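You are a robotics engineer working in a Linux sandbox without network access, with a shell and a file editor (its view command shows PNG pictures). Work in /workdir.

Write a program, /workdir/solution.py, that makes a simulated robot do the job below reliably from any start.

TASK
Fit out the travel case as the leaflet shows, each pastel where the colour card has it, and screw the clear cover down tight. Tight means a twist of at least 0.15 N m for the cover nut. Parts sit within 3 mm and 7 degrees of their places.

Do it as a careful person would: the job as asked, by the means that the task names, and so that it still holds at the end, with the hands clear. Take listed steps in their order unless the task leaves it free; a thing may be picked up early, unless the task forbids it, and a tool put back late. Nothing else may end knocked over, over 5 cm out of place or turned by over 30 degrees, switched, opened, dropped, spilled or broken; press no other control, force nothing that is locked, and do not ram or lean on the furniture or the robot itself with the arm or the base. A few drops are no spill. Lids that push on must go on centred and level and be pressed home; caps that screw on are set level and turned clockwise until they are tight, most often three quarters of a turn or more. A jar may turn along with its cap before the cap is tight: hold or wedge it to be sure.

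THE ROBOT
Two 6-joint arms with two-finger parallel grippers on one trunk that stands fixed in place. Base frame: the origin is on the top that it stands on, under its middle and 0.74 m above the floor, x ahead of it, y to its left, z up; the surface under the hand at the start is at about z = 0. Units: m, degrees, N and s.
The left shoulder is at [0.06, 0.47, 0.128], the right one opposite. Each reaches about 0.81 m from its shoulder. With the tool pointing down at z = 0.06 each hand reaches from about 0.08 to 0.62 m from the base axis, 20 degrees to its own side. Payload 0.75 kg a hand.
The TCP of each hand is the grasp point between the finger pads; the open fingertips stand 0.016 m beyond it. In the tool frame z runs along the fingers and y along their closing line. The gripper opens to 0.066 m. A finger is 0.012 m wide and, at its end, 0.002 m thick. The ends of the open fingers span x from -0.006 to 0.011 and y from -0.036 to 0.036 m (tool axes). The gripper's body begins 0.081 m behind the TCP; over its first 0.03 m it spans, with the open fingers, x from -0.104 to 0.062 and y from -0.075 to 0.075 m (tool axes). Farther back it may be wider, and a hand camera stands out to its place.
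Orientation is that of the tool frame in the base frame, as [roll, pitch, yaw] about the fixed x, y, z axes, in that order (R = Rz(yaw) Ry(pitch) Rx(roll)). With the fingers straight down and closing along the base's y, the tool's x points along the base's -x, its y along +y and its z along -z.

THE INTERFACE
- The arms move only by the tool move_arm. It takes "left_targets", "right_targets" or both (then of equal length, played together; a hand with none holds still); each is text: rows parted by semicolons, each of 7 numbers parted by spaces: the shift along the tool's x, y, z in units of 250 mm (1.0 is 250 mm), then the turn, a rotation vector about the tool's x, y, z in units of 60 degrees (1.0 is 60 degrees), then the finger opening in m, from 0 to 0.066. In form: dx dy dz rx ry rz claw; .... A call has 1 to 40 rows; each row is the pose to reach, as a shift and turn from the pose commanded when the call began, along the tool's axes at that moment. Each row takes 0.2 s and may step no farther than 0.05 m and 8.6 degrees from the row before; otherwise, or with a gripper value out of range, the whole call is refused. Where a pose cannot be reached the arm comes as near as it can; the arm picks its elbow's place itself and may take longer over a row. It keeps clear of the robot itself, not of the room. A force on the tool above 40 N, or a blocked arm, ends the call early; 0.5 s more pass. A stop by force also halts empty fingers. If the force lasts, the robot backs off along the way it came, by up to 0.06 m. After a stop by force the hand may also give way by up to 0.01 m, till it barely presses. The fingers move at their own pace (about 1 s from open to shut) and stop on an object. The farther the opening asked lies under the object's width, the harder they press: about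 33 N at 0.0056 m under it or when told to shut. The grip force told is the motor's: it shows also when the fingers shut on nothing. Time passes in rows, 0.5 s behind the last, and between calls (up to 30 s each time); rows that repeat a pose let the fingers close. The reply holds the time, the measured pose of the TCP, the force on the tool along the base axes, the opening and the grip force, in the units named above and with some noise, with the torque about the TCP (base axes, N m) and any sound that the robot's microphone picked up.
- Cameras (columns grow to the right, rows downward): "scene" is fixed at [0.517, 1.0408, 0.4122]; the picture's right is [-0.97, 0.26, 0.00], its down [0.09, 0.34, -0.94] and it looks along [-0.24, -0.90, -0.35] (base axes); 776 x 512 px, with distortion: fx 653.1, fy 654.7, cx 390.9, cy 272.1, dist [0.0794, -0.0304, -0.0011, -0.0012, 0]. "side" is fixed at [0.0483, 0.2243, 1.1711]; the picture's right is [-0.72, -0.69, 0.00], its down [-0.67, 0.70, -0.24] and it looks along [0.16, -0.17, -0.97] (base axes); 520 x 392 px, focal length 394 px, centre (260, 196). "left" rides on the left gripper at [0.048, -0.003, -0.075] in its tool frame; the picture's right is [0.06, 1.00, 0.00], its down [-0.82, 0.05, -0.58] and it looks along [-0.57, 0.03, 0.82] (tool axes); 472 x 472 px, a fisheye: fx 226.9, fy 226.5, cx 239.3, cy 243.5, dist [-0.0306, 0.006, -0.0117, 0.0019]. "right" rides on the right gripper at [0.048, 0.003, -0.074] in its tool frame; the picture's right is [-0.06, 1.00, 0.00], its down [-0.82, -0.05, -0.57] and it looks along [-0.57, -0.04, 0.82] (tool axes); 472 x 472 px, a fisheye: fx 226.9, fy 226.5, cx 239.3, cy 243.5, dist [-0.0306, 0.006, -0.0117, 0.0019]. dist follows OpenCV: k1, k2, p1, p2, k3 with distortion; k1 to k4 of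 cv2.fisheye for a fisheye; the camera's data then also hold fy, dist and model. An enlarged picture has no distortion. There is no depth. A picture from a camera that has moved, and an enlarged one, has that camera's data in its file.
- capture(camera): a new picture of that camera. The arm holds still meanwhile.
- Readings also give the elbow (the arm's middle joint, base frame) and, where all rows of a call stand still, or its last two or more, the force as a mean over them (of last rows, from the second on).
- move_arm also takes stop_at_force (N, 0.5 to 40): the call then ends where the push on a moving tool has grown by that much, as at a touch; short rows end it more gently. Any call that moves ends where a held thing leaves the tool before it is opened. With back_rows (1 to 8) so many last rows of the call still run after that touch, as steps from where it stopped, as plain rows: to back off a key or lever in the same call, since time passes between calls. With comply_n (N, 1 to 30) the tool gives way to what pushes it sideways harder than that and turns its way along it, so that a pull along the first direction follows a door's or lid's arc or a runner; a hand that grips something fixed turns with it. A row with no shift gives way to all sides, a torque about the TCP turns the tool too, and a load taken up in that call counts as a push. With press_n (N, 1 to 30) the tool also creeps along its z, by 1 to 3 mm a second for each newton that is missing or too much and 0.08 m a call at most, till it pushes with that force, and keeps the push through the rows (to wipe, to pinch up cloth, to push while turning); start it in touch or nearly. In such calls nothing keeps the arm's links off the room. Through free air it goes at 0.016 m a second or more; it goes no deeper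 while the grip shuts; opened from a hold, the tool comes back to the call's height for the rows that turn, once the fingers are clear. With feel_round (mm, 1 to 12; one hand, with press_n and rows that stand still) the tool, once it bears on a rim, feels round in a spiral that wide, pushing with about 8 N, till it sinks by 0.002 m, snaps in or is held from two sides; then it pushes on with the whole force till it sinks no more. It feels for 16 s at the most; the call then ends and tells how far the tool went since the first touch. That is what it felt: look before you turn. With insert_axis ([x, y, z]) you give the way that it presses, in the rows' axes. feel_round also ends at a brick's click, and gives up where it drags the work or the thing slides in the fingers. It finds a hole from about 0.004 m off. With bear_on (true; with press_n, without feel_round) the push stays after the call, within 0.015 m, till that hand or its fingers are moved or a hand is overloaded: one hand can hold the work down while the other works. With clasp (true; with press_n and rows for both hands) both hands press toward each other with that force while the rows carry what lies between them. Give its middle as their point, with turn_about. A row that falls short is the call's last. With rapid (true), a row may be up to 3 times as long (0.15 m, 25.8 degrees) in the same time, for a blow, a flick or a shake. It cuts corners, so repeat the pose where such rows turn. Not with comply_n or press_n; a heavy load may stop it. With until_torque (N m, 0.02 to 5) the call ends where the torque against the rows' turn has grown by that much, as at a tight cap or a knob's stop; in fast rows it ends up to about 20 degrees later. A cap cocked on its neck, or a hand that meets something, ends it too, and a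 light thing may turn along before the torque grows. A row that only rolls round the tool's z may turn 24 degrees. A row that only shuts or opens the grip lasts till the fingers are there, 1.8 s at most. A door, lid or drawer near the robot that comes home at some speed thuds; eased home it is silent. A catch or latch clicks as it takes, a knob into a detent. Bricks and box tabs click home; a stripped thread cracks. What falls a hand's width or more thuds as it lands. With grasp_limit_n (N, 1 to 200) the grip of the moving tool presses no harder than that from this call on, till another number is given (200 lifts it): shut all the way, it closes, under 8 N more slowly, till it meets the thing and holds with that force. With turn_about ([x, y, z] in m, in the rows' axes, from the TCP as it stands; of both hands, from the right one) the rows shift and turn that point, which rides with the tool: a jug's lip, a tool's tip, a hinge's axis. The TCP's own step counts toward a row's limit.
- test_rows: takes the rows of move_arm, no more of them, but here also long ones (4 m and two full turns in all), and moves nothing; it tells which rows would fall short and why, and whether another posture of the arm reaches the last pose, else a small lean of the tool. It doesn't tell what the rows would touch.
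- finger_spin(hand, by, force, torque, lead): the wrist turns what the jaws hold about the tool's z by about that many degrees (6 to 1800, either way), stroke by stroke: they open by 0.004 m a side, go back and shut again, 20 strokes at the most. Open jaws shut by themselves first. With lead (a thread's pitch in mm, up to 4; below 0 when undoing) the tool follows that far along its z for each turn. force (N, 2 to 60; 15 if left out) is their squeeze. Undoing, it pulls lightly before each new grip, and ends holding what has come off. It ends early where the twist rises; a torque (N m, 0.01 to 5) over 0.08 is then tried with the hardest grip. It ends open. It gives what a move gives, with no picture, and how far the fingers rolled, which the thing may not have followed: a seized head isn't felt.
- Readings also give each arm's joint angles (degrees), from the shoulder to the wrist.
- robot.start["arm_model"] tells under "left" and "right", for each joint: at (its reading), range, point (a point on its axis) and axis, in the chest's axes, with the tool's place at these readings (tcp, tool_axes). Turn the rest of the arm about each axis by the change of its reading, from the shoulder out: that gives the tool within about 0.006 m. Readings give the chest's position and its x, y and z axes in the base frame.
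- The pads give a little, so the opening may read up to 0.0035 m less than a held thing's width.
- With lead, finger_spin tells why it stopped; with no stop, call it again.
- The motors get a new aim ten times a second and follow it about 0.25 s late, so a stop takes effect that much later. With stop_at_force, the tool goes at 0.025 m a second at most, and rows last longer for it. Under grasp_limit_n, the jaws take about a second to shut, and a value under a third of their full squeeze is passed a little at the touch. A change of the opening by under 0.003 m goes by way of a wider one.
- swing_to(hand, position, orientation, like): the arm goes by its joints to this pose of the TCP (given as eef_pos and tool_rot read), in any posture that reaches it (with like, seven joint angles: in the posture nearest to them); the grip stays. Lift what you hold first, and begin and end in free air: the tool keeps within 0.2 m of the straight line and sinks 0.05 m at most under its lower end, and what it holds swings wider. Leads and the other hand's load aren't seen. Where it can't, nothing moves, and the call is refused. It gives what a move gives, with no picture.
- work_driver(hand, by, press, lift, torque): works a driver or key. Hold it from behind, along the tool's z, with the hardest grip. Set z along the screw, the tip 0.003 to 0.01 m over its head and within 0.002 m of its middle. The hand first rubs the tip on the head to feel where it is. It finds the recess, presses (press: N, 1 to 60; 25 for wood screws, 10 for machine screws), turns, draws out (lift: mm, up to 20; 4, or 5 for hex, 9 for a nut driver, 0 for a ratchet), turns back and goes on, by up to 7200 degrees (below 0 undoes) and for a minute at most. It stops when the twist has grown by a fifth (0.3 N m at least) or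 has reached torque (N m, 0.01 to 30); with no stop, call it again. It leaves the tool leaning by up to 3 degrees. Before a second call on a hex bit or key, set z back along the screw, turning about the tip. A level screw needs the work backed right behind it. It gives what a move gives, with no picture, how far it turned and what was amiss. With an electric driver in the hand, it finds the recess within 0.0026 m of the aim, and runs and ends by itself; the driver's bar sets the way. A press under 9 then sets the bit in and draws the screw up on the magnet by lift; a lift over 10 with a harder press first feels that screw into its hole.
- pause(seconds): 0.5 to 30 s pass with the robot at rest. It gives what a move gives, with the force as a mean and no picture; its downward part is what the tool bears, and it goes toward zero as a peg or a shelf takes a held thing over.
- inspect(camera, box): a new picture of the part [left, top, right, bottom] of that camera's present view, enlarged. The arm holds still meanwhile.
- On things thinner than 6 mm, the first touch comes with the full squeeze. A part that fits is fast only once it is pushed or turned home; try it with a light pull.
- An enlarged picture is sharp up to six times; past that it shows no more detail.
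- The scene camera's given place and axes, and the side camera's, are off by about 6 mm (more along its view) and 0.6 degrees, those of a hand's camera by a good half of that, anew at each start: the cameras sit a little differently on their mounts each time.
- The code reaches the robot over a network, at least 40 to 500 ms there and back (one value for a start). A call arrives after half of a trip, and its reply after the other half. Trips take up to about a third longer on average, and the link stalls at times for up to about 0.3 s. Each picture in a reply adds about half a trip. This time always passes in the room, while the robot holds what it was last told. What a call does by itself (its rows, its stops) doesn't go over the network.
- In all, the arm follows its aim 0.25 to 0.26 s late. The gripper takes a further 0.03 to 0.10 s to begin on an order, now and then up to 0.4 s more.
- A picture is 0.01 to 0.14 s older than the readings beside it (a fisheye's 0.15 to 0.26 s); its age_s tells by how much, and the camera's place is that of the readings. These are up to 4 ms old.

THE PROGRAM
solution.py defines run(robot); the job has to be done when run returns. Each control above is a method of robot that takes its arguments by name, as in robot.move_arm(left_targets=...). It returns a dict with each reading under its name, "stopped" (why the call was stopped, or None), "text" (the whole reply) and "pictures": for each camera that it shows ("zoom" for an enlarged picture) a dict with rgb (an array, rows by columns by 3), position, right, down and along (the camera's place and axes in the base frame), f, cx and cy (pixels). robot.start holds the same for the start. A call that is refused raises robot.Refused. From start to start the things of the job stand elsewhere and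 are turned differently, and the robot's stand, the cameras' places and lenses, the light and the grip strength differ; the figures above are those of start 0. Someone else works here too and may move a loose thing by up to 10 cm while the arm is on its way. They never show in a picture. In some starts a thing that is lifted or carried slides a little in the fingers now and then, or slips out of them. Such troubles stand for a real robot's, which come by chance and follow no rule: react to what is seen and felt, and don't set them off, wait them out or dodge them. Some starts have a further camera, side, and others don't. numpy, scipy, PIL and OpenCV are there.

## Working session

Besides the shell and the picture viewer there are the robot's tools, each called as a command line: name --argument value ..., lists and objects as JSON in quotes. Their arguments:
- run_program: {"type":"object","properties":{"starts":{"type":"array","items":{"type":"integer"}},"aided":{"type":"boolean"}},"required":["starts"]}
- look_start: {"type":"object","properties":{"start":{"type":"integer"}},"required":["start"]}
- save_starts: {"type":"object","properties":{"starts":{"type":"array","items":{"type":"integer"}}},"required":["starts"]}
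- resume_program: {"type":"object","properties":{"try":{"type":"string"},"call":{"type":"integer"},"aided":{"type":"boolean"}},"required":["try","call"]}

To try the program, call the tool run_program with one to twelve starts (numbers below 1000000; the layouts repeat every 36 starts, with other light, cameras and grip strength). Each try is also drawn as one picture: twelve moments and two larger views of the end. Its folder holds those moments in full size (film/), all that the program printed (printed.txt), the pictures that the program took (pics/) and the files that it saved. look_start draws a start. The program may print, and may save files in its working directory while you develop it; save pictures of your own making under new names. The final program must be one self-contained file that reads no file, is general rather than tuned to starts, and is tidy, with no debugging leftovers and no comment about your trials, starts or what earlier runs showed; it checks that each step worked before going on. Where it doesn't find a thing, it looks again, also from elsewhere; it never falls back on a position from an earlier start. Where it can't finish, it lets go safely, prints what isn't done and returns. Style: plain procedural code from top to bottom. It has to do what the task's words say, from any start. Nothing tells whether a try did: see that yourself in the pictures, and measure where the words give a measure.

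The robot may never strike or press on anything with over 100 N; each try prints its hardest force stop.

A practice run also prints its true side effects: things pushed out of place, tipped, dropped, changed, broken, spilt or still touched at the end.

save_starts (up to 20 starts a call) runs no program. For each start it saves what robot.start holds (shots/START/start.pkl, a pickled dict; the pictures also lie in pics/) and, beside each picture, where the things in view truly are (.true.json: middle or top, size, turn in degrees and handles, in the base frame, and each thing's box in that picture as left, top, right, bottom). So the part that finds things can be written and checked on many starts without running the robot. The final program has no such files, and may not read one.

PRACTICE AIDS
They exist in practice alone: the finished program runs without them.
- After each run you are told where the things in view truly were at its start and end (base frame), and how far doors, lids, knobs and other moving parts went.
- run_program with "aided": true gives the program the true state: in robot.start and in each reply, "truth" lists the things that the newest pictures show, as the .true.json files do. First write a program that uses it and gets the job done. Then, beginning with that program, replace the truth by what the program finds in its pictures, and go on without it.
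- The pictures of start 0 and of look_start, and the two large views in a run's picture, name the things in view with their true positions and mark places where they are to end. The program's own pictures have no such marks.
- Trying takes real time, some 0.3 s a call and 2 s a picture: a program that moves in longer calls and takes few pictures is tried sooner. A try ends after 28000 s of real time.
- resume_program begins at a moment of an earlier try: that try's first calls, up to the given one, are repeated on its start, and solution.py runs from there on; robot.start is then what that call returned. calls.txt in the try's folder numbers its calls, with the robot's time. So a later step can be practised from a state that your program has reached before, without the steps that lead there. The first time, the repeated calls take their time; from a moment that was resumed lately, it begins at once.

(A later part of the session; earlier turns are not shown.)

View /workdir/o.png

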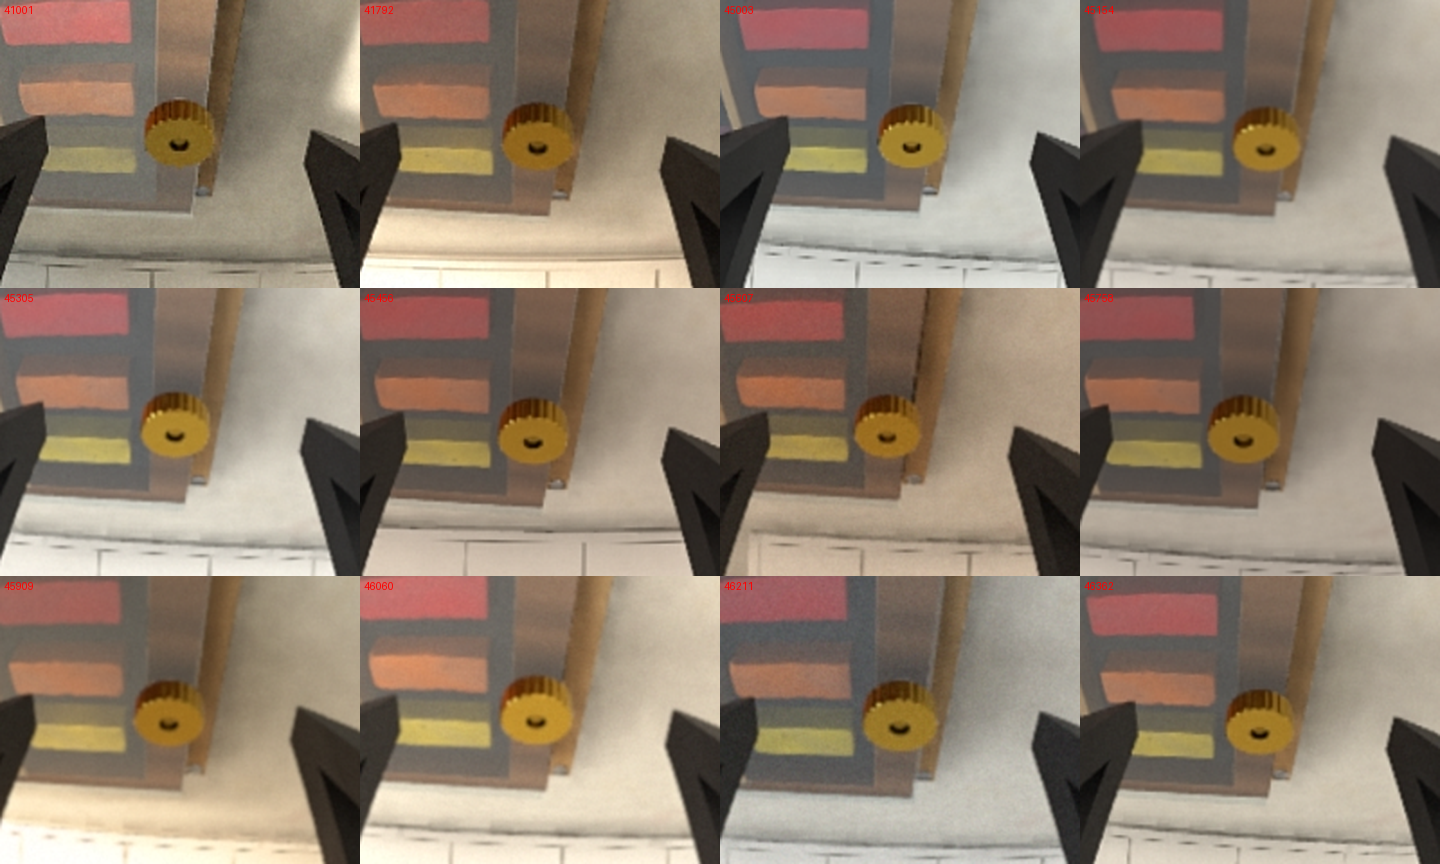

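View /workdir/o2.png

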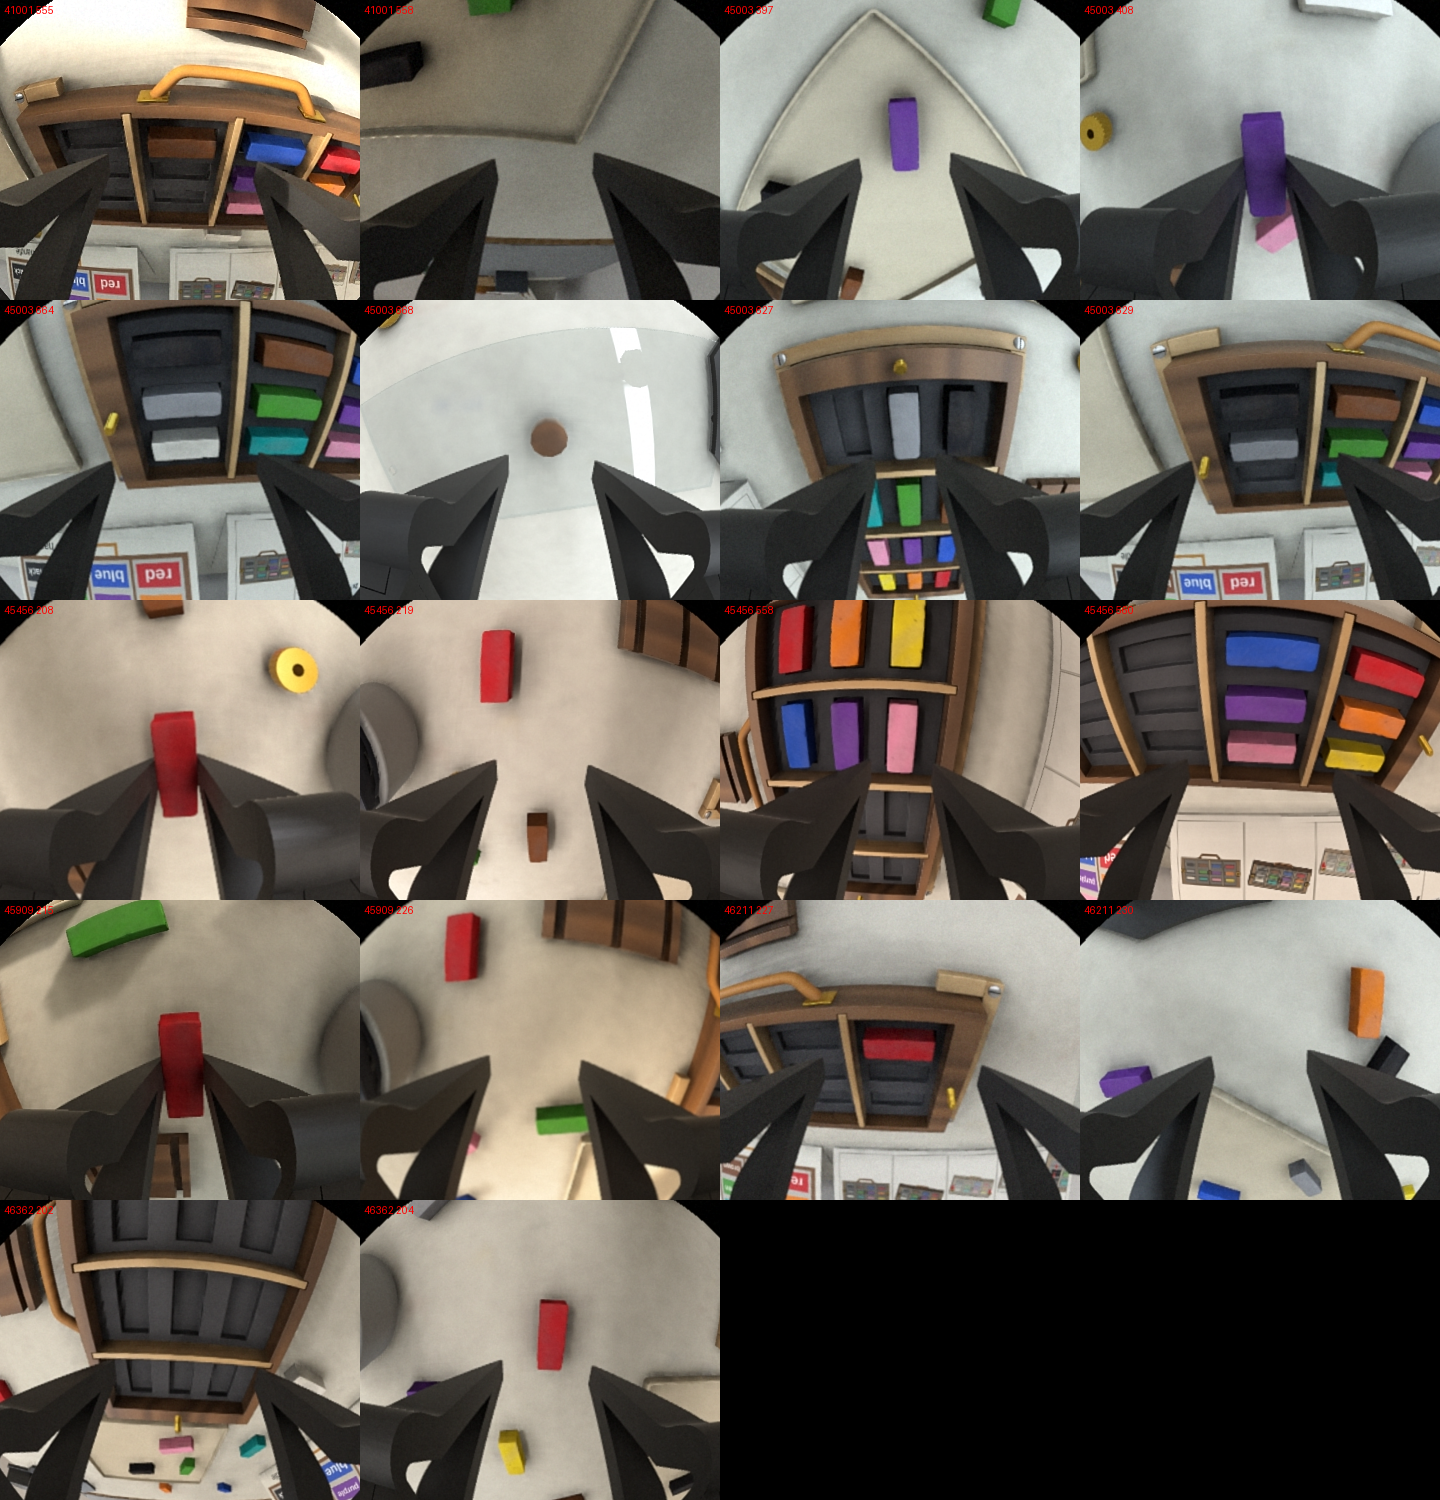

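```bash
cd /workdir; cat src/70_plan.py src/75_survey.py
```

```text
# ---------------------------------------------------------------- choosing grips and ways

JOINT_RANGE = np.array([[-125, -35, 15, -100, 15, -166], [125, 77, 152, 100, 121, 166]]) * DEG
PAD = np.array([3.8, 0, 12]) * MM


def obstacles(world, moving=None):
    """All that is known to stand in the room, the table first, as the frames and half sizes of boxes."""
    bodies = [(world["case"], np.concatenate([CASE_BOXES, CASE_FITTINGS, *world["fitted"].values()])), (np.eye(4), ROBOT_BOXES),
              (world["rack"], solid("rack")), (world["tray"], TRAY_BOXES)]
    bodies += [(pose, np.array([[0, height + 0.01, -width / 2 - 0.008, width / 2 + 0.008, -0.1, 0.004]]))
               for pose, width, height in world["boards"]]
    bodies += [(thing["pose"], solid(thing["kind"])) for thing in world["loose"] if thing is not moving]
    frames = [inv(pose @ shift(*(box[0:6:2] + box[1:6:2]) / 2)) for pose, boxes in bodies for box in boxes]
    return np.array(frames), np.concatenate([(boxes[:, 1:6:2] - boxes[:, 0:6:2]) / 2 for _, boxes in bodies])


def gaps(room, points):
    """How far the nearest of the points stays from each obstacle."""
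    frames, halves = room
    return (abs(frames[:, :3, :3] @ np.transpose(points) + frames[:, :3, 3:]) - halves[..., None]).max(1).min(1)


def grips(kind):
    """The ways to hold a thing: the tool's pose in the thing's frame, the width held, the opening before, a cost and
    whether it can be fitted like that. Where room is short, the fingers may come at a pastel askew and turn it as they shut."""
    length, width, _ = SIZE[MARK[kind]]
    yaws = {"pastel": (0, 90, 180, 270), "divider": (0, 180), "cover": (75, 105, 255, 285), "nut": range(0, 360, 30)}[kind]
    tips = {"pastel": (8.5, 13), "divider": (11.5,), "cover": (6,), "nut": (4,)}[kind]
    found = []
    for yaw, lean, tip in itertools.product(yaws, np.arange(-30, 41, 10) * DEG, tips):
        across = length if yaw % 180 else width
        height = (tip + 4 * np.cos(lean) + 5.6 * abs(np.sin(lean))) * MM
        tool = down(0, 0, height, yaw * DEG, lean) @ shift(*-PAD * [kind != "nut", 1, 1])
        grip = {"tool": tool, "approach": tool, "width": across, "opening": across + 11 * MM,
                "cost": (4 if lean > 0 else 16) * lean ** 2 + 6 * (tip > tips[0]) + 2 * (across > width),
                "fits": across == width and not (kind == "nut" and lean)}
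        skews = (-35, -20, 20, 35) if kind == "pastel" and across == width and tip == tips[0] else ()
        found += [grip] + [{**grip, "approach": turn("z", skew * DEG) @ tool, "opening": across + (11 + 0.35 * abs(skew)) * MM,
                            "cost": grip["cost"] + abs(skew) / 4, "fits": False} for skew in skews]
    return found


def fetching_grips():
    """More ways to fetch a pastel out of a tight spot: by an end too, and at finer steps of turn and lean."""
    length, width, _ = SIZE["pastel"]
    found = []
    for along, yaw, lean in itertools.product((-13, 0, 13), range(0, 360, 10), np.arange(-30, 51, 10) * DEG):
        skew = (yaw + 90) % 180 - 90
        across, skew = (width, skew) if abs(skew) <= 50 else (length, skew - np.copysign(90, skew))
        height = (8.5 + 4 * np.cos(lean) + 5.6 * abs(np.sin(lean))) * MM
        tool, approach = (down(along * MM, 0, height, angle * DEG, lean) @ shift(*-PAD) for angle in (yaw - skew, yaw))
        if across == width or not along and abs(skew) <= 10:
            found.append({"tool": tool, "approach": approach, "width": across, "opening": across + (11 + 0.5 * abs(skew)) * MM,
                          "cost": 4 * lean ** 2 + abs(skew) / 4 + abs(along) / 4, "fits": False})
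    return found


def righting_grips(tilt):
    """The ways to hold a nut that has tipped over. The hand takes it leaning one way and lays it down leaning the other,
    which turns it back by a step. Where there is no room for that, it first moves it as it lies."""
    ways = [(180, 45, 75), (180, 40, 75), (0, -30, 75), (0, -35, 75)]
    ways += [(yaw, lean, 0) for yaw in range(0, 360, 90 if tilt == 90 else 180) for lean in (-20, 0, 20)]
    found, (x, _, z) = [], apply(tipped(tilt), NUT_MIDDLE)
    for spin, (yaw, lean, step) in itertools.product(range(0, 360, 30) if tilt == 180 else [0], ways):
        middle, width = (0, SIZE["nut"][2]) if yaw % 180 else (x, SIZE["nut"][0])
        approach = down(middle, 0, max(z, 9.5 * MM), yaw * DEG, lean * DEG) @ shift(*-PAD)
        found.append({"tool": tipped(max(tilt - step, 0)) @ inv(tipped(tilt)) @ approach, "approach": turn("z", spin * DEG) @ approach,
                      "width": width, "opening": width + 11 * MM, "cost": 0 if step else 12 + yaw % 180 / 30, "fits": False})
    return found


def strain(arm, tool):
    """How awkward it is for the arm to come down to this pose, the more so where it was stopped before; infinite where
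    it can't, or would lie across the trunk."""
    wrist = tool[:3, 3] - HAND * tool[:3, 2]
    if norm(wrist - arm["shoulder"]) > UPPER_ARM + FOREARM or wrist[0] < 0.085 and wrist[1] * arm["side"] < 0:
        return np.inf
    q = np.array([joints(arm, shift(z=lift) @ tool) for lift in (0, max(TRAVEL_HEIGHT - tool[2, 3], 0))])
    if (q < JOINT_RANGE[0]).any() or (q > JOINT_RANGE[1]).any():
        return np.inf
    stops = sum(np.exp(-norm((pose - tool)[:2, 3] / 0.04) ** 2 - norm((pose - tool)[:3, :3] / 0.7) ** 2) for pose in arm["setbacks"])
    return 8 * max(0.95 - q[0, 2], 0) ** 2 + q[0, 3] ** 2 + 0.05 * q[0, 5] ** 2 + 2 * stops


def within_reach(arm, tool):
    """The pose, drawn toward the shoulder as far as needed."""
    x, y, z = tool[:3, 3] - HAND * tool[:3, 2] - arm["shoulder"]
    excess = max(1 - np.sqrt(0.585 ** 2 - z ** 2) / np.hypot(x, y), 0)
    return shift(-excess * x, -excess * y) @ tool


def hand_gaps(room, tool, opening):
    return gaps(room, apply(tool, np.concatenate(hand_bodies(opening))))


def effort(room, arm, tool, opening):
    """The cost of having the tool at this pose, with the fingers so wide."""
    cost = strain(arm, tool)
    if cost == np.inf:
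        return cost
    return cost + np.interp(hand_gaps(room, tool, opening).min() / MM, (-1, 0, 2, 6), (20, 8, 0.6, 0), left=np.inf)


def holds(world, room, options, pose):
    """Each arm and each of these grips that can hold a thing at this pose, with its cost, the easiest first."""
    found = [(grip["cost"] + effort(room, arm, pose @ grip["approach"], grip["opening"]), arm, grip)
             for grip in options for arm in world["arms"]]
    return sorted((hold for hold in found if hold[0] < np.inf), key=lambda hold: hold[0])


def direct_move(room, firsts, goals):
    """The cheapest way to one of the goals in one grip: its cost, the arm, the grip and the goal."""
    moves = [(cost + effort(room, arm, goal @ grip["tool"], grip["opening"]), arm, grip, goal)
             for cost, arm, grip in firsts for goal in goals]
    return min(moves, key=lambda move: move[0], default=[np.inf])


def move_by_table(world, room, firsts, seconds):
    """The first half of the cheapest way on which the thing is laid on the table and taken up anew."""
    table = grid(np.arange(0.09, 0.46, 0.025), np.arange(-0.4, 0.41, 0.025)).reshape(-1, 3)
    spots = [point for point in table if norm(point) > 0.135 and gaps(room, [point])[1:].min() > 0.034
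             and all(apart(shift(*point), pose) > 0.05 for arm in world["arms"] for pose in arm["setbacks"])]
    spots = sorted(spots, key=lambda point: norm(point - [0.2, 0, 0]))[:50]
    moves = []
    for point, yaw in itertools.product(spots, np.arange(0, 360, 30) * DEG):
        spot = flat(*point, yaw)
        halves = [min(((cost + strain(arm, spot @ grip["tool"]), arm, grip) for cost, arm, grip in options[:8]),
                      key=lambda half: half[0], default=[np.inf]) for options in (firsts, seconds)]
        moves.append((halves[0][0] + halves[1][0], spot, halves))
    for cost, spot, halves in sorted(moves, key=lambda move: move[0]):
        if cost < np.inf and all(hand_gaps(room, spot @ grip["tool"], grip["opening"])[1:].min() > 3.4 * MM for *_, grip in halves):
            return cost, *halves[0][1:], spot
    return [np.inf]


def way_through(arm, poses):
    """Poses from each of these to the next, by the joints but at a steadily changing height."""
    way = []
    for start, end in zip(poses, poses[1:]):
        leg = by_joints(arm, start, end, 0.032)
        way += [shift(z=z - pose[2, 3]) @ pose for pose, z in zip(leg, np.linspace(start[2, 3], end[2, 3], len(leg) + 1)[1:])]
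    return way


def other_arm(world, arm):
    return next(other for other in world["arms"] if other is not arm)


def resting_pose(arm):
    return down(0.33, 0.45 * arm["side"], 0.23, 0, -10 * DEG)


def park(arm):
    if apart(tool_of(arm), resting_pose(arm)) > 0.03 or tool_of(arm)[2, 3] < 0.2:
        rise(arm)
        aside = max(0.25, tool_of(arm)[1, 3] * arm["side"])
        follow(arm, way_through(arm, [tool_of(arm), down(0.3, aside * arm["side"], 0.2), resting_pose(arm)]))


def draw_clear(world, arm):
    """Carry what the hand holds low over the table, to the nearest spot where it can rise clear of the arm's base."""
    thing = arm["load"]
    room, points = obstacles(world), points_on(thing["kind"], np.eye(4))
    start = level(thing["pose"], thing["pose"][2, 3] + 20 * MM)

    def merit(end):
        low, high = (min(gaps(room, apply(pose, points)).min() for pose in way)
                     for way in (straight(start, end, 0.02, 10), [shift(z=z) @ end for z in (0.03, 0.06)]))
        return 3 * min(low, 5 * MM) + min(high, 20 * MM) - 0.1 * apart(start, end) - 0.01 * abs(yaw_of(inv(start) @ end))

    moves = itertools.product(np.arange(-20, 101, 20) * MM, np.arange(-100, 101, 25) * MM, np.arange(-60, 61, 20) * DEG)
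    end = max((shift(x, y) @ start @ turn("z", yaw) for x, y, yaw in moves), key=merit)
    dbg("draw clear", (end - start)[:2, 3] / MM, round(yaw_of(inv(start) @ end) / DEG), round(merit(end) / MM))  #D
    way = straight(tool_of(arm) @ thing["held"], start, 7 * MM) + straight(start, end, 0.01, 4)
    follow(arm, [pose @ inv(thing["held"]) for pose in way])
    thing["pose"] = shift(z=-20 * MM) @ end


def travel(world, arm, tool):
    """Rise, cross over on the clearest way and come down to the pose, with the other arm out of the way."""
    park(other_arm(world, arm))
    rise(arm)
    room, points = obstacles(world), np.concatenate(hand_bodies(arm["opening"]))
    if arm["load"]:
        points = np.r_[points, points_on(arm["load"]["kind"], arm["load"]["held"])]
    start, end = raised(tool_of(arm)), raised(tool)
    detours = [[down(x, y * arm["side"], z, yaw_of(pose) + np.pi) for pose in (start, end)]
               for x, y, z in ((0.36, 0.2, 0.1), (0.25, 0.15, 0.1), (0.33, 0.33, 0.1), (0.3, 0.2, 0.16), (0.13, 0.24, 0.1))]
    best = -np.inf, []
    for detour in [[]] + detours:
        way = way_through(arm, [start, *detour, end])
        gap = min((gaps(room, apply(pose, points)).min() for pose in way[:-1]), default=1)
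        best = max(best, (gap, way), key=lambda entry: entry[0])
        if gap > 8 * MM:
            break
    dbg("travel", arm["name"], "gap", round(best[0] / MM), len(detour), len(best[1]))  #D
    if best[0] < -3 * MM:
        raise Trouble("there is no clear way")
    follow(arm, best[1] + [end] + straight(end, tool, 0.012))
# ---------------------------------------------------------------- looking the table over

LOOKOUTS = ((0.49, 0.40, 0.25, 0, 10), (0.45, 0.17, 0.28, 0, 30), (0.43, 0.12, 0.22, 0, 0), (0.26, 0.06, 0.2, -60, 0),
            (0.09, 0.13, 0.2, -80, 0), (0.14, 0.22, 0.2, -70, -15), (0.28, 0.26, 0.2, -20, -10), (0.33, 0.45, 0.23, 0, -10))
LOOKOUT_CHANGES = ((0, 0, 0, 0, 0), (0, 0.04, 0, 15, 0), (0, 0.04, 0.01, -15, -5), (0, 0.07, 0.02, 0, 0))


def look_around(world, change):
    """Views of the whole table from high above, by one hand after the other."""
    views = []
    for arm in world["arms"]:
        park(arm)
    for arm in world["arms"]:
        arm["opening"] = OPEN
        for x, y, z, yaw, lean in np.add(LOOKOUTS, change):
            follow(arm, way_through(arm, [tool_of(arm), down(x, y * arm["side"], z, yaw * arm["side"] * DEG, lean * DEG)]))
            views.append(look(arm))
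    return views


def survey(world, views):
    """Find the fixtures and calibrate the arms. Gives the views with their cameras placed anew."""
    world.pop("rack", None)
    for arm in world["arms"]:
        calibrate_mount(arm, [view for view in views if view["arm"] is arm])
    for view in map(posed, views):
        score, pose = rough_case(view)
        seen = sight_case(world, view, pose, spread(10, 2), (16, 6)) if score > 0.45 else None
        if seen is not None:
            world["case"] = seen
    if "case" not in world:
        raise Trouble("the case is not in sight")
    calibrate(world)
    views = [posed(view) for view in views]
    world["boards"] = find_boards(views)
    world["colours"] = read_card(views, world["boards"][0][0])
    world["rack"] = find_rack(world, views)
    world["tray"] = find_tray(world, views)
    world["loose"] = [{"kind": "divider", "pose": world["rack"] @ shift(0, y, RACK_FLOOR)} for y in ROW_X]
    for arm in world["arms"]:
        for x, y, z, yaw, lean in ((-0.06, 0.06, 0.12, 0, 0), (0, 0.05, 0.11, -90, 15), (0, 0.13, 0.1, -170, 0)):
            travel(world, arm, within_reach(arm, world["case"] @ down(x, y * arm["side"], z, yaw * arm["side"] * DEG, lean * DEG)))
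            sight_case(world, look(arm), world["case"], spread(3, 0.7), (6,))
    calibrate(world)
    return [posed(view) for view in views]


def misses(world, thing):
    """How often a hand has come to the thing's spot in vain."""
    return sum(apart(thing["pose"], pose) < 10 * MM for pose in world["vacant"])


def share_out(world, things):
    """Pair the pastels among the things with the open pockets by their colours. Those seen clearly count most."""
    pastels, pockets = ([entry for entry in entries if entry["kind"] == "pastel"] for entries in (things, world["to do"]))
    unlike = unlikeness([pastel["colour"] for pastel in pastels], [world["colours"][pocket["field"]] for pocket in pockets])
    merit = np.minimum([pastel["evidence"] for pastel in pastels], 1.3)[:, None] * np.maximum(0.35 - unlike, 0)
    return [(pastels[i], pockets[j]) for i, j in zip(*linear_sum_assignment(-merit)) if unlike[i, j] < 0.3]


def take_stock(world, views):
    """Note where the parts lie that are still to be fitted."""
    world["loose"] = [thing for thing in world["loose"]
                      if (thing["kind"] == "divider" or in_case(world, thing["pose"])) and misses(world, thing) < 4]
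    wanted = [place["kind"] for place in world["to do"]]
    for thing in world["loose"]:
        wanted.remove(thing["kind"])
    found = [thing for kind in sorted(set(wanted) - {"divider"}) for thing in find_loose(world, views, kind)]
    for thing in found:
        thing["evidence"] -= 0.25 * misses(world, thing)
    paired = [id(pastel) for pastel, _ in share_out(world, found)]
    for thing in sorted(found, key=lambda thing: -thing["evidence"] - 0.3 * (id(thing) in paired)):
        if thing["kind"] in wanted and all(apart(thing["pose"], other["pose"]) > 17 * MM for other in world["loose"]):
            if thing["kind"] == "cover":
                thing["pose"] = cover_around(views, thing["pose"])
            wanted.remove(thing["kind"])
            world["loose"].append(thing)
    world["stock taken"] = True
    dbg("STOCK missing", wanted, [(t["kind"], round(float(t["evidence"]), 2)) for t in world["loose"][-3:] if "evidence" in t], len(found))  #D


def get_bearings(world):
    """Find the fixtures and the parts, if need be by looking again from elsewhere."""
    for change in LOOKOUT_CHANGES:
        try:
            take_stock(world, survey(world, look_around(world, change)))
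            return
        except Trouble as trouble:
            reason = trouble
    raise Stuck(reason)


def choices(world, place):
    """The loose things that belong at the place."""
    if place["kind"] == "pastel":
        return [thing for thing, pocket in share_out(world, world["loose"]) if pocket is place]
    return [thing for thing in world["loose"] if thing["kind"] == place["kind"]]
```

```bash
cd /workdir; cat src/60_find.py; sed -n 1,45p src/50_shapes.py
```

```text
# ---------------------------------------------------------------- finding the things

CELL = 2 * MM
TABLE_X, TABLE_Y = np.arange(-0.07, 0.7, CELL), np.arange(-0.575, 0.69, CELL)
CARD, LEAFLET = (0.303, 0.216), (0.426, 0.303)
CARD_FIELDS = [(up, across) for across in (102, 34, -34, -102) for up in (66, 108, 150)]
KNOB_TINT, NUT_TINT = (0.55, 0.42, 0.33), (1, 0.85, 0.3)
PASTEL_TINTS = {"red": (0.93, 0.27, 0.32), "orange": (1.07, 0.64, 0.32), "yellow": (1.1, 1.01, 0.3), "blue": (0.27, 0.43, 0.94),
                "purple": (0.55, 0.34, 0.8), "pink": (1.06, 0.73, 0.91), "brown": (0.56, 0.37, 0.27), "green": (0.39, 0.72, 0.33),
                "teal": (0.26, 0.79, 0.84), "black": (0.24, 0.23, 0.25), "grey": (0.7, 0.71, 0.77), "white": (1.1, 1.12, 1.14)}
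DARK_LETTERED = ("orange", "yellow", "pink", "white")


def grid(xs, ys, z=0.0):
    return np.stack(np.broadcast_arrays(xs[:, None], ys[None], z), -1)


def edge_map(views, z):
    """The edges that the views show at this height over the table, as products xx, 2 xy and yy of a capped gradient."""
    total, weights = 0, 1e-3
    for view in views:
        image, seen = from_above(view, TABLE_X, TABLE_Y, z)
        along_x, along_y = np.gradient(np.log(image + 40), axis=(0, 1))
        xx, xy, yy = ((a * b).sum(2) for a, b in ((along_x, along_x), (along_x, along_y), (along_y, along_y)))
        eye = view["camera"][:3, 3]
        weight = seen * (eye[2] / ((TABLE_X[:, None] - eye[0]) ** 2 + (TABLE_Y - eye[1]) ** 2 + eye[2] ** 2)) ** 4
        total, weights = total + np.dstack([xx, 2 * xy, yy]) * (weight / (xx + yy + 0.028 ** 2))[..., None], weights + weight
    return np.float32(total / weights[..., None])


def edge_along(edges, start, end):
    """For each cell of an edge map, how well an edge runs along the line between these offsets from it."""
    points = line_edges(start, end, 100)
    span = int(max(norm(start), norm(end)) / CELL) + 2
    x, y = (np.maximum(1 - abs(points[:, [axis]] / CELL - np.arange(-span, span + 1)), 0) for axis in (0, 1))
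    cos, sin = points[0, 3:5]
    return cv2.filter2D(edges @ np.float32([sin * sin - 0.3, -sin * cos, cos * cos - 0.3]), -1, np.float32(x.T @ y / 70))


def outline(kind):
    """The lines around a thing's top, which is a rectangle or else a circle."""
    x, y, _ = SIZE[kind] / 2
    rectangle = np.array([[x, y, 0], [0, y, 0], [-x, y, 0], [-x, -y, 0], [0, -y, 0], [x, -y, 0]])
    corners = ring_edges(1.04 * x, 0, 8)[:, :3] if x == y else rectangle
    return np.stack([corners, np.roll(corners, 1, 0)], 1)


def matches(edges, usable, lines, degrees, most):
    """The poses, at any of these turns, at which all the lines lie on edges, with their scores and the best first."""
    scores = np.array([np.mean([np.log(np.maximum(edge_along(edges, *line), 0) + 0.1) for line in apply(turn("z", yaw * DEG), lines)], 0)
                       for yaw in degrees])
    best = np.exp(scores.max(0)) * usable
    rows, columns = np.nonzero((best == ndimage.maximum_filter(best, 11)) & (best > 0.2))
    order = np.argsort(-best[rows, columns])[:most]
    return [(best[i, j], flat(TABLE_X[i], TABLE_Y[j], 0, degrees[scores[:, i, j].argmax()] * DEG))
            for i, j in zip(rows[order], columns[order])]


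def nearest_views(views, pose, count):
    """The nearest views that show all around the pose."""
    points = apply(pose, ring_edges(15 * MM, 10 * MM, 8)[:, :3])
    showing = [view for view in views if (sample(view["free"], project(view, points)) > 2).all()]
    return sorted(showing, key=lambda view: norm(eye_in(view, pose)))[:count]


def tint(view, pose, kind):
    """The colour of a thing's top as a share of that of the table around it."""
    length, width, height = SIZE[kind]
    top = ring_edges(1, height, 16)[:, :3] * [0.33 * length, 0.28 * width, 1]
    rings = [ring_edges(1, 0, 40)[:, :3] * (SIZE[kind] / 2 + gap) for gap in (0.022, 0.03, 0.04)]
    around = project(view, apply(pose, np.concatenate(rings)))
    ground = sample(view["image"], around)[sample(view["free"], around) > 2]
    return np.median(sample(view["image"], project(view, apply(pose, top))), 0) / np.percentile(ground, 65, axis=0)


def contrast(view, pose, kind):
    """How well the outline of a thing's top parts one even colour from others, from -1 to 1."""
    points = np.concatenate([line_edges(*line, 8)[:, :3] for line in outline(kind)]) + SIZE[kind] * [0, 0, 1]
    rims = [apply(pose, points * (1 + [gap, gap, 0] / SIZE[kind])) for gap in (-4 * MM, 4 * MM)]
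    inner, outer = (np.log(sample(view["image"], project(view, rim)) + 10) for rim in rims)
    within, beyond = (norm(colours - np.median(inner, 0), axis=1) for colours in (inner, outer))
    return np.mean((beyond - within) / (beyond + within + 0.05))


def unlikeness(tints, colours):
    """How much each tint differs from each colour. Brightness counts less than hue, as the light may be patchy."""
    tints, colours = np.reshape(tints, (-1, 1, 3)), np.reshape(colours, (1, -1, 3))
    seen, known = (norm(values, axis=2, keepdims=True) for values in (tints, colours))
    return norm(np.dstack([tints / seen - colours / known, 0.4 * np.log(seen / known)]), axis=2)


def outside(pose, half, points):
    """How far points lie outside a box about this pose; negative within."""
    excess = abs(apply(inv(pose), points)) - half
    return norm(np.maximum(excess, 0), axis=-1) + np.minimum(excess.max(-1), 0)


def board_prints(views, pose, ups, acrosses):
    """What each view shows on a grid in the plane of a board, and where it shows that well."""
    points = apply(pose, grid(ups, acrosses))
    images, seen = [], []
    for view in views:
        pixels, ray = project(view, points), view["camera"][:3, 3] - points
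        images.append(sample(view["image"], pixels))
        seen.append((sample(view["free"], pixels) > 3) & (ray @ pose[:3, 2] > 0.5 * norm(ray, axis=2)))
    return np.array(images), np.float32(seen)


def find_board(views, y, width, height):
    """The leaning board near y, as the plane on which the views agree about the print. Its pose is at the middle of
    its foot, with x up the board and z out of its face."""
    step = 3 * MM

    def plane(values):
        return flat(values[0] / 100, y, 0, values[1] * 5 * DEG) @ turn("y", -60 * DEG)

    def agreement(values, blur, reach):
        images, seen = board_prints(views, plane(values), np.arange(0.02, height, step), np.arange(-reach, reach, step))
        fine, coarse = (ndimage.gaussian_filter(np.log(images[..., 2] + 20) * seen, (0, size, size))
                        / (ndimage.gaussian_filter(seen, (0, size, size)) + 1e-6) for size in (blur, 3 * blur))
        detail = (fine - coarse) * seen
        return detail.sum(0) ** 2 - (detail ** 2).sum(0), (detail ** 2).sum(0), seen.sum(0)

    def cost(values, blur):
        shared, energy, count = agreement(values, blur, 0.45 * width)
        return -shared.sum() / ((energy * (count - 1)).sum() + 1e-6)

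    views = sorted(views, key=lambda view: abs(view["camera"][1, 3] - y) + 0.3 * abs(view["camera"][1, 2]))[:5]
    values = min(itertools.product(np.arange(44, 66, 1.5), range(-4, 5, 2)), key=lambda values: cost(values, 2))
    for blur in (2, 0.7):
        simplex = values + np.eye(3, 2) * blur / 2
        values = minimize(cost, values, (blur,), "Nelder-Mead", options={"initial_simplex": simplex, "xatol": 0.05, "fatol": 1}).x
    shared, _, count = agreement(values, 0.7, width)
    printed = np.clip(np.maximum(shared / (count * (count - 1) + 1e-6), 0).mean(0), 0, 0.003)
    window = np.convolve(np.ones(round((width - 0.02) / step)), np.ones(5))
    dbg("board", values, cost(values, 0.7))  #D
    return plane(values) @ shift(y=np.convolve(printed, window, "same").argmax() * step - width)


def sharpness(views, edges, pose):
    """How strong the pictures' edges are where these edges lie."""
    gradient = np.concatenate([edge_profiles(view, edges, pose, 1)[0] for view in views])
    return np.minimum(norm(gradient, axis=2).max(1), 40).sum() / (len(gradient) + 100)


def find_boards(views):
    """The colour card and the leaflet, each as its pose, width and height."""
    card = find_board(views, -0.15, *CARD)
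    fields = [(up - 16, up + 16, across - 28, across + 28) for up, across in CARD_FIELDS] + [(38, 177.5, -141.7, 141.7)]
    edges = np.concatenate([box_edges(boxes_mm((*field, -0.1, 0, 1)), 12 * MM) for field in fields])
    facing = facing_views(views, card)[:4]
    fits = [fit_pose(facing, lambda eye: edges, card @ shift(y=y), spread([3, 10, 3], [1.5, 0.3, 1]), (14, 5))
            for y in np.arange(-115, 116, 23) * MM]
    fit = max(fits, key=lambda fit: sharpness(facing, edges, fit["pose"]))
    dbg("card shares", np.array([fit["share"] for fit in fits]))  #D
    dbg_fit("card", facing_views(views, card)[:1], lambda eye: edges, fit, card)  #D
    views = [masked(view, [apply(fit["pose"], edges[:, :3] * [1.25, 1.1, 1])]) for view in views]
    return [(fit["pose"], *CARD), (find_board(views, 0.3, *LEAFLET), *LEAFLET)]


def facing_views(views, card):
    """The views in the order of how well they show the card."""
    ups, acrosses = np.linspace(0.04, 0.18, 9), np.linspace(-0.14, 0.14, 15)
    return sorted(views, key=lambda view: -board_prints([view], card, ups, acrosses)[1].mean() / norm(eye_in(view, card)) ** 0.3)


def read_field(views, card, up, across):
    """A field's colour as a share of that of the paper, and its lettering, from -1 for dark to 1 for light."""
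    acrosses = np.linspace(across - 22, across + 22, 30) * MM
    strips = (up + np.array([-11, -10, 10, 11]), up + np.array([-4, -2, 0, 2]), np.linspace(9, 32, 8))
    readings = []
    for view in views:
        prints = [board_prints([view], card, ups * MM, acrosses) for ups in strips]
        if all(seen.mean() > 0.25 for _, seen in prints):
            field, word, paper = (image[seen > 0] for image, seen in prints)
            colour = np.median(field, 0)
            readings.append([*colour / np.percentile(paper, 80, axis=0), np.tanh(25 * np.log(word.mean() / colour.mean()))])
    if not readings:
        raise Trouble("the colour card can't be read")
    return np.median(readings, 0)


def hues(colours):
    """The direction in which each colour departs from grey. Glare pales a colour, but hardly turns this."""
    excess = colours / colours.mean(1, keepdims=True) - 1
    return excess / np.hypot(norm(excess, axis=1, keepdims=True), 0.1)


def read_card(views, card):
    """The pastel's tint that each field of the card stands for."""
    readings = np.array([read_field(views, card, *field) for field in CARD_FIELDS])
    colours, lettering, tints = readings[:, :3], readings[:, 3:], np.array([*PASTEL_TINTS.values()])
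    unlike = unlikeness(colours, tints)
    other_hue = norm(hues(colours)[:, None] - hues(tints), axis=2)
    other_lettering = lettering - [-1 if name in DARK_LETTERED else 1 for name in PASTEL_TINTS]
    fields, chosen = linear_sum_assignment(unlike ** 2 + (0.5 * other_hue) ** 2 + (0.3 * other_lettering) ** 2)
    dbg("CARD", unlike[fields, chosen], chosen)  #D
    if unlike[fields, chosen].max() > 0.5:
        raise Trouble("the card's colours are unclear")
    return tints[chosen]


def open_table(world, margin):
    """Which cells of the table lie so far from the fixtures."""
    points = grid(TABLE_X, TABLE_Y)
    fixtures = [(world["case"], (0.082, 0.161, 1)), (world["case"] @ shift(-0.08), (0.008, 0.036, 1))]
    fixtures += [(flat(*pose[:2, 3], 0, yaw_of(pose)) @ shift(0.2), (0.2, width / 2, 1)) for pose, width, _ in world["boards"]]
    fixtures += [(world["rack"], (0.035, 0.044, 1))] if "rack" in world else []
    fixtures += [(shift(*arm["shoulder"]) @ shift(-0.1), (0.17, 0.085, 1)) for arm in world["arms"]]
    return np.all([outside(pose, half, points) > margin for pose, half in fixtures], 0) & (norm(points, axis=-1) > 0.055)


def fit_boxes(views, boxes, found):
    """The best fit of a body on the table, from any of these matches."""
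    edges, doubt = box_edges(boxes, 4 * MM), spread([6, 6, 0.2], [0.05, 0.05, 3])
    fits = [fit_pose(nearest_views(views, pose, 4), lambda eye: unhidden(edges, boxes, eye), pose, doubt, (9, 3))
            for _, pose in found if nearest_views(views, pose, 1)]
    dbg("boxes", [round(float(fit["share"]), 2) for fit in fits])  #D
    if not fits:
        raise Trouble("the rack or the tray is not in sight")
    return level(max(fits, key=lambda fit: fit["share"])["pose"], 0)


def find_rack(world, views):
    """The rack, by the tops of its three dividers."""
    lines = np.concatenate([outline("divider") + [0, y, 0] for y in ROW_X])
    poses = matches(edge_map(views, 26 * MM), open_table(world, 35 * MM), lines, range(0, 180, 6), 2)
    return fit_boxes(views, np.r_[solid("rack"), boxes_mm(*[(-63, 63, y - 2.5, y + 2.5, 4, 26.6, 2) for y in ROW_X / MM])], poses)


def find_tray(world, views):
    return fit_boxes(views, TRAY_BOXES, matches(edge_map(views, 11 * MM), open_table(world, 0.1), outline("tray"), range(-20, 21, 2), 2))


def cover_around(views, knob):
    """The cover's pose about its knob: the turn at which its outline is a step to a darker tint with an even tone on
    both sides, unlike the soft edge of a shadow."""
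    rim = box_edges(solid("cover"), 4 * MM)
    rim = rim[rim[:, 2] < MM, :3]
    outward = np.sign(rim) * (abs(rim) > SIZE["cover"] / 2)
    poses, score = [flat(*knob[:3, 3], yaw * DEG) for yaw in range(180)], 0
    for view in nearest_views(views, knob, 8):
        eye = eye_in(view, knob)
        gap = max(3 * MM, 0.9 * eye @ eye / eye[2] / view["f"])
        pixels = [project(view, np.array([apply(pose, rim + side * gap * outward + [0, 0, 1.5 * MM]) for pose in poses]))
                  for side in (-3, -1, 1, 3)]
        seen = np.all([sample(view["free"], part) > 2 for part in pixels], 0)
        within, across, beyond = np.diff([np.log(sample(view["image"], part) + 5).mean(2) for part in pixels], axis=0)
        step = np.interp(across - (within + beyond) / 2, (-0.3, -0.04, 0.04, 0.2, 0.4), (0, -1, 1, 1, 0))
        score = score + (seen * step / (1 + ((abs(within) + abs(beyond)) / 0.06) ** 2)).sum(1)
    dbg("cover score", score.argmax(), round(score.max()), round(np.roll(score, -score.argmax())[14:-14].max()))  #D
    return poses[score.argmax()]


def in_case(world, pose):
    return outside(world["case"], (0.069, 0.148, 1), pose[:3, 3]) < 0


def floor_under(world, pose):
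    return TRAY_FLOOR if outside(world["tray"], SIZE["tray"] * [0.5, 0.5, 9], pose[:3, 3]) < 0 else 0.0


def recognise(views, kind, expected, doubt):
    """What the views show of a thing of this kind near the pose: its pose, its colour and the evidence for it.
    As its top may glint, the view that shows it best counts."""
    fit = fit_pose(views, SHAPE[kind], expected, doubt, (8, 3))
    thing = {"kind": kind, "pose": fit["pose"], "evidence": -1}
    for view in views if len(views) == 1 and fit["count"] > 20 else nearest_views(views, fit["pose"], 2):
        colour = tint(view, fit["pose"], MARK[kind])
        unlike = {"pastel": unlikeness(colour, [*PASTEL_TINTS.values()]).min(), "cover": unlikeness(colour, KNOB_TINT).min(),
                  "nut": norm(colour / colour[0] - NUT_TINT), "divider": 0}[kind]
        distinct = contrast(view, fit["pose"], MARK[kind]) + min(0.5 * norm(colour - 1) - 0.3, 0)
        evidence = fit["share"] + distinct - 2 * max(unlike - 0.17, 0)
        if evidence > thing["evidence"]:
            thing.update(colour=colour, evidence=evidence)
    return thing


def find_loose(world, views, kind):
    """All that looks like a thing of this kind on the open table."""
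    mark = MARK[kind]
    degrees = range(0, 180, 12) if kind == "pastel" else [0]
    found = []
    for score, pose in matches(edge_map(views, SIZE[mark][2] + MM), open_table(world, 6 * MM), outline(mark), degrees, 20):
        if score > 0.5 and nearest_views(views, pose, 1):
            thing = recognise(nearest_views(views, pose, 2), kind, level(pose, floor_under(world, pose)), spread([3, 3, 1], [0.1, 0.1, 8]))
            found.append({**thing, "evidence": thing["evidence"] + 2 * (score - 0.7)})
    return [thing for thing in found if thing["evidence"] > 0.5]
# ---------------------------------------------------------------- the shapes of the things, each about its foot's middle

BAY_Y = np.array([99.15, 33.05, -33.05, -99.15]) * MM
ROW_X = np.array([-34, 0, 34]) * MM
SLOT_Y = np.array([66.15, 0, -66.15]) * MM
STUD_Y = np.array([138.5, -138.5]) * MM
TRAY_FLOOR, RACK_FLOOR, SLOT_FLOOR, POCKET_FLOOR, CASE_TOP = np.array([4, 4, 7, 10, 30]) * MM
NUT_COLLAR, NUT_BODY, NUT_MIDDLE = np.array([(6.5, 0, 4.5), (11.4, 4.5, 14.5), (0, 0, 9.5)]) * MM
SIZE = {kind: np.array(size) * MM for kind, size in {
    "pastel": (44.4, 16.4, 16.6), "divider": (126, 5, 22), "nut": (22.8, 22.8, 14.5), "knob": (23, 23, 22),
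    "cover": (295, 137, 3), "tray": (212, 248, 12), "rack": (70, 88, 12)}.items()}


def boxes_mm(*rows):
    return np.array([[*sorted(row[0:2]), *sorted(row[2:4]), *row[4:]] for row in rows], float) * np.r_[[MM] * 6, 1]


def build_case():
    table, wood, foam, cradle = range(4)
    rows = [(-999, 999, -999, 999, -10, 0, table), (-68.5, 68.5, -147.5, 147.5, 0, 7, wood),
            (69.8, 81.6, -148.8, 148.8, 0, 10, cradle)]
    walls = (129.5, 69.25, 63.05, 3.1, -3.1, -63.05, -69.25, -129.5)
    ribs = (-59.5, -43.7, -24.3, -9.7, 9.7, 24.3, 43.7, 59.5)
    for side in (1, -1):
        rows += [(-68.5, 68.5, 129.5 * side, 147.5 * side, 7, 30, wood), (63.6 * side, 68.5 * side, -129.5, 129.5, 7, 30, wood),
                 (-81.6, 81.6, 148.8 * side, 160.8 * side, 0, 10, cradle), (-81.6, -69.8, 119 * side, 148.8 * side, 0, 10, cradle)]
        rows += [(59.5 * side, 63.6 * side, *walls[k:k + 2], 7, 30, wood) for k in (0, 2, 4, 6)]
    for y, left, right in zip(BAY_Y / MM, walls[::2], walls[1::2]):
        rows += [(-59.5, 59.5, left, y + 23.7, 7, 16, foam), (-59.5, 59.5, y - 23.7, right, 7, 16, foam),
                 (-59.5, 59.5, y - 23.7, y + 23.7, 7, 10, foam)]
        rows += [(*ribs[k:k + 2], y - 23.7, y + 23.7, 10, 16, foam) for k in (0, 2, 4, 6)]
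    return boxes_mm(*rows)


CASE_BOXES = build_case()
CASE_EDGES = box_edges(CASE_BOXES, 4 * MM)
CASE_FITTINGS = boxes_mm(*[(x, -68.6, -y, y, 0, 23, 0) for x, y in ((-93, 40), (-85, 47), (-78, 54), (-71, 62))],
                         *[(-3, 3, y - 3, y + 3, 30.1, 47, 0) for y in STUD_Y / MM])
TRAY_BOXES = boxes_mm((-103.5, 103.5, -121.5, 121.5, 0, 4, 1), (103.5, 106, -124, 124, 0, 12, 1), (-103.5, 103.5, 121.5, 124, 0, 12, 1),
                      (-106, -103.5, -124, 124, 0, 12, 1), (-103.5, 103.5, -124, -121.5, 0, 12, 1))
ROBOT_BOXES = boxes_mm((-55, 55, -55, 55, 0, 80, 1), (-200, 30, -30, 30, 0, 900, 1),
                       *[(-150, 160, y - 100, y + 100, 0, 12, 1) for y in (470, -470)],
                       *[(-150, 60 + x, y - width, y + width, 33, 170, 1)
                         for y in (470, -470) for x, width in ring_edges(114, 0, 24)[1:6, :2]])
HAND_BODIES = [box_edges(boxes_mm(box), 25 * MM)[:, :3] for box in (
```

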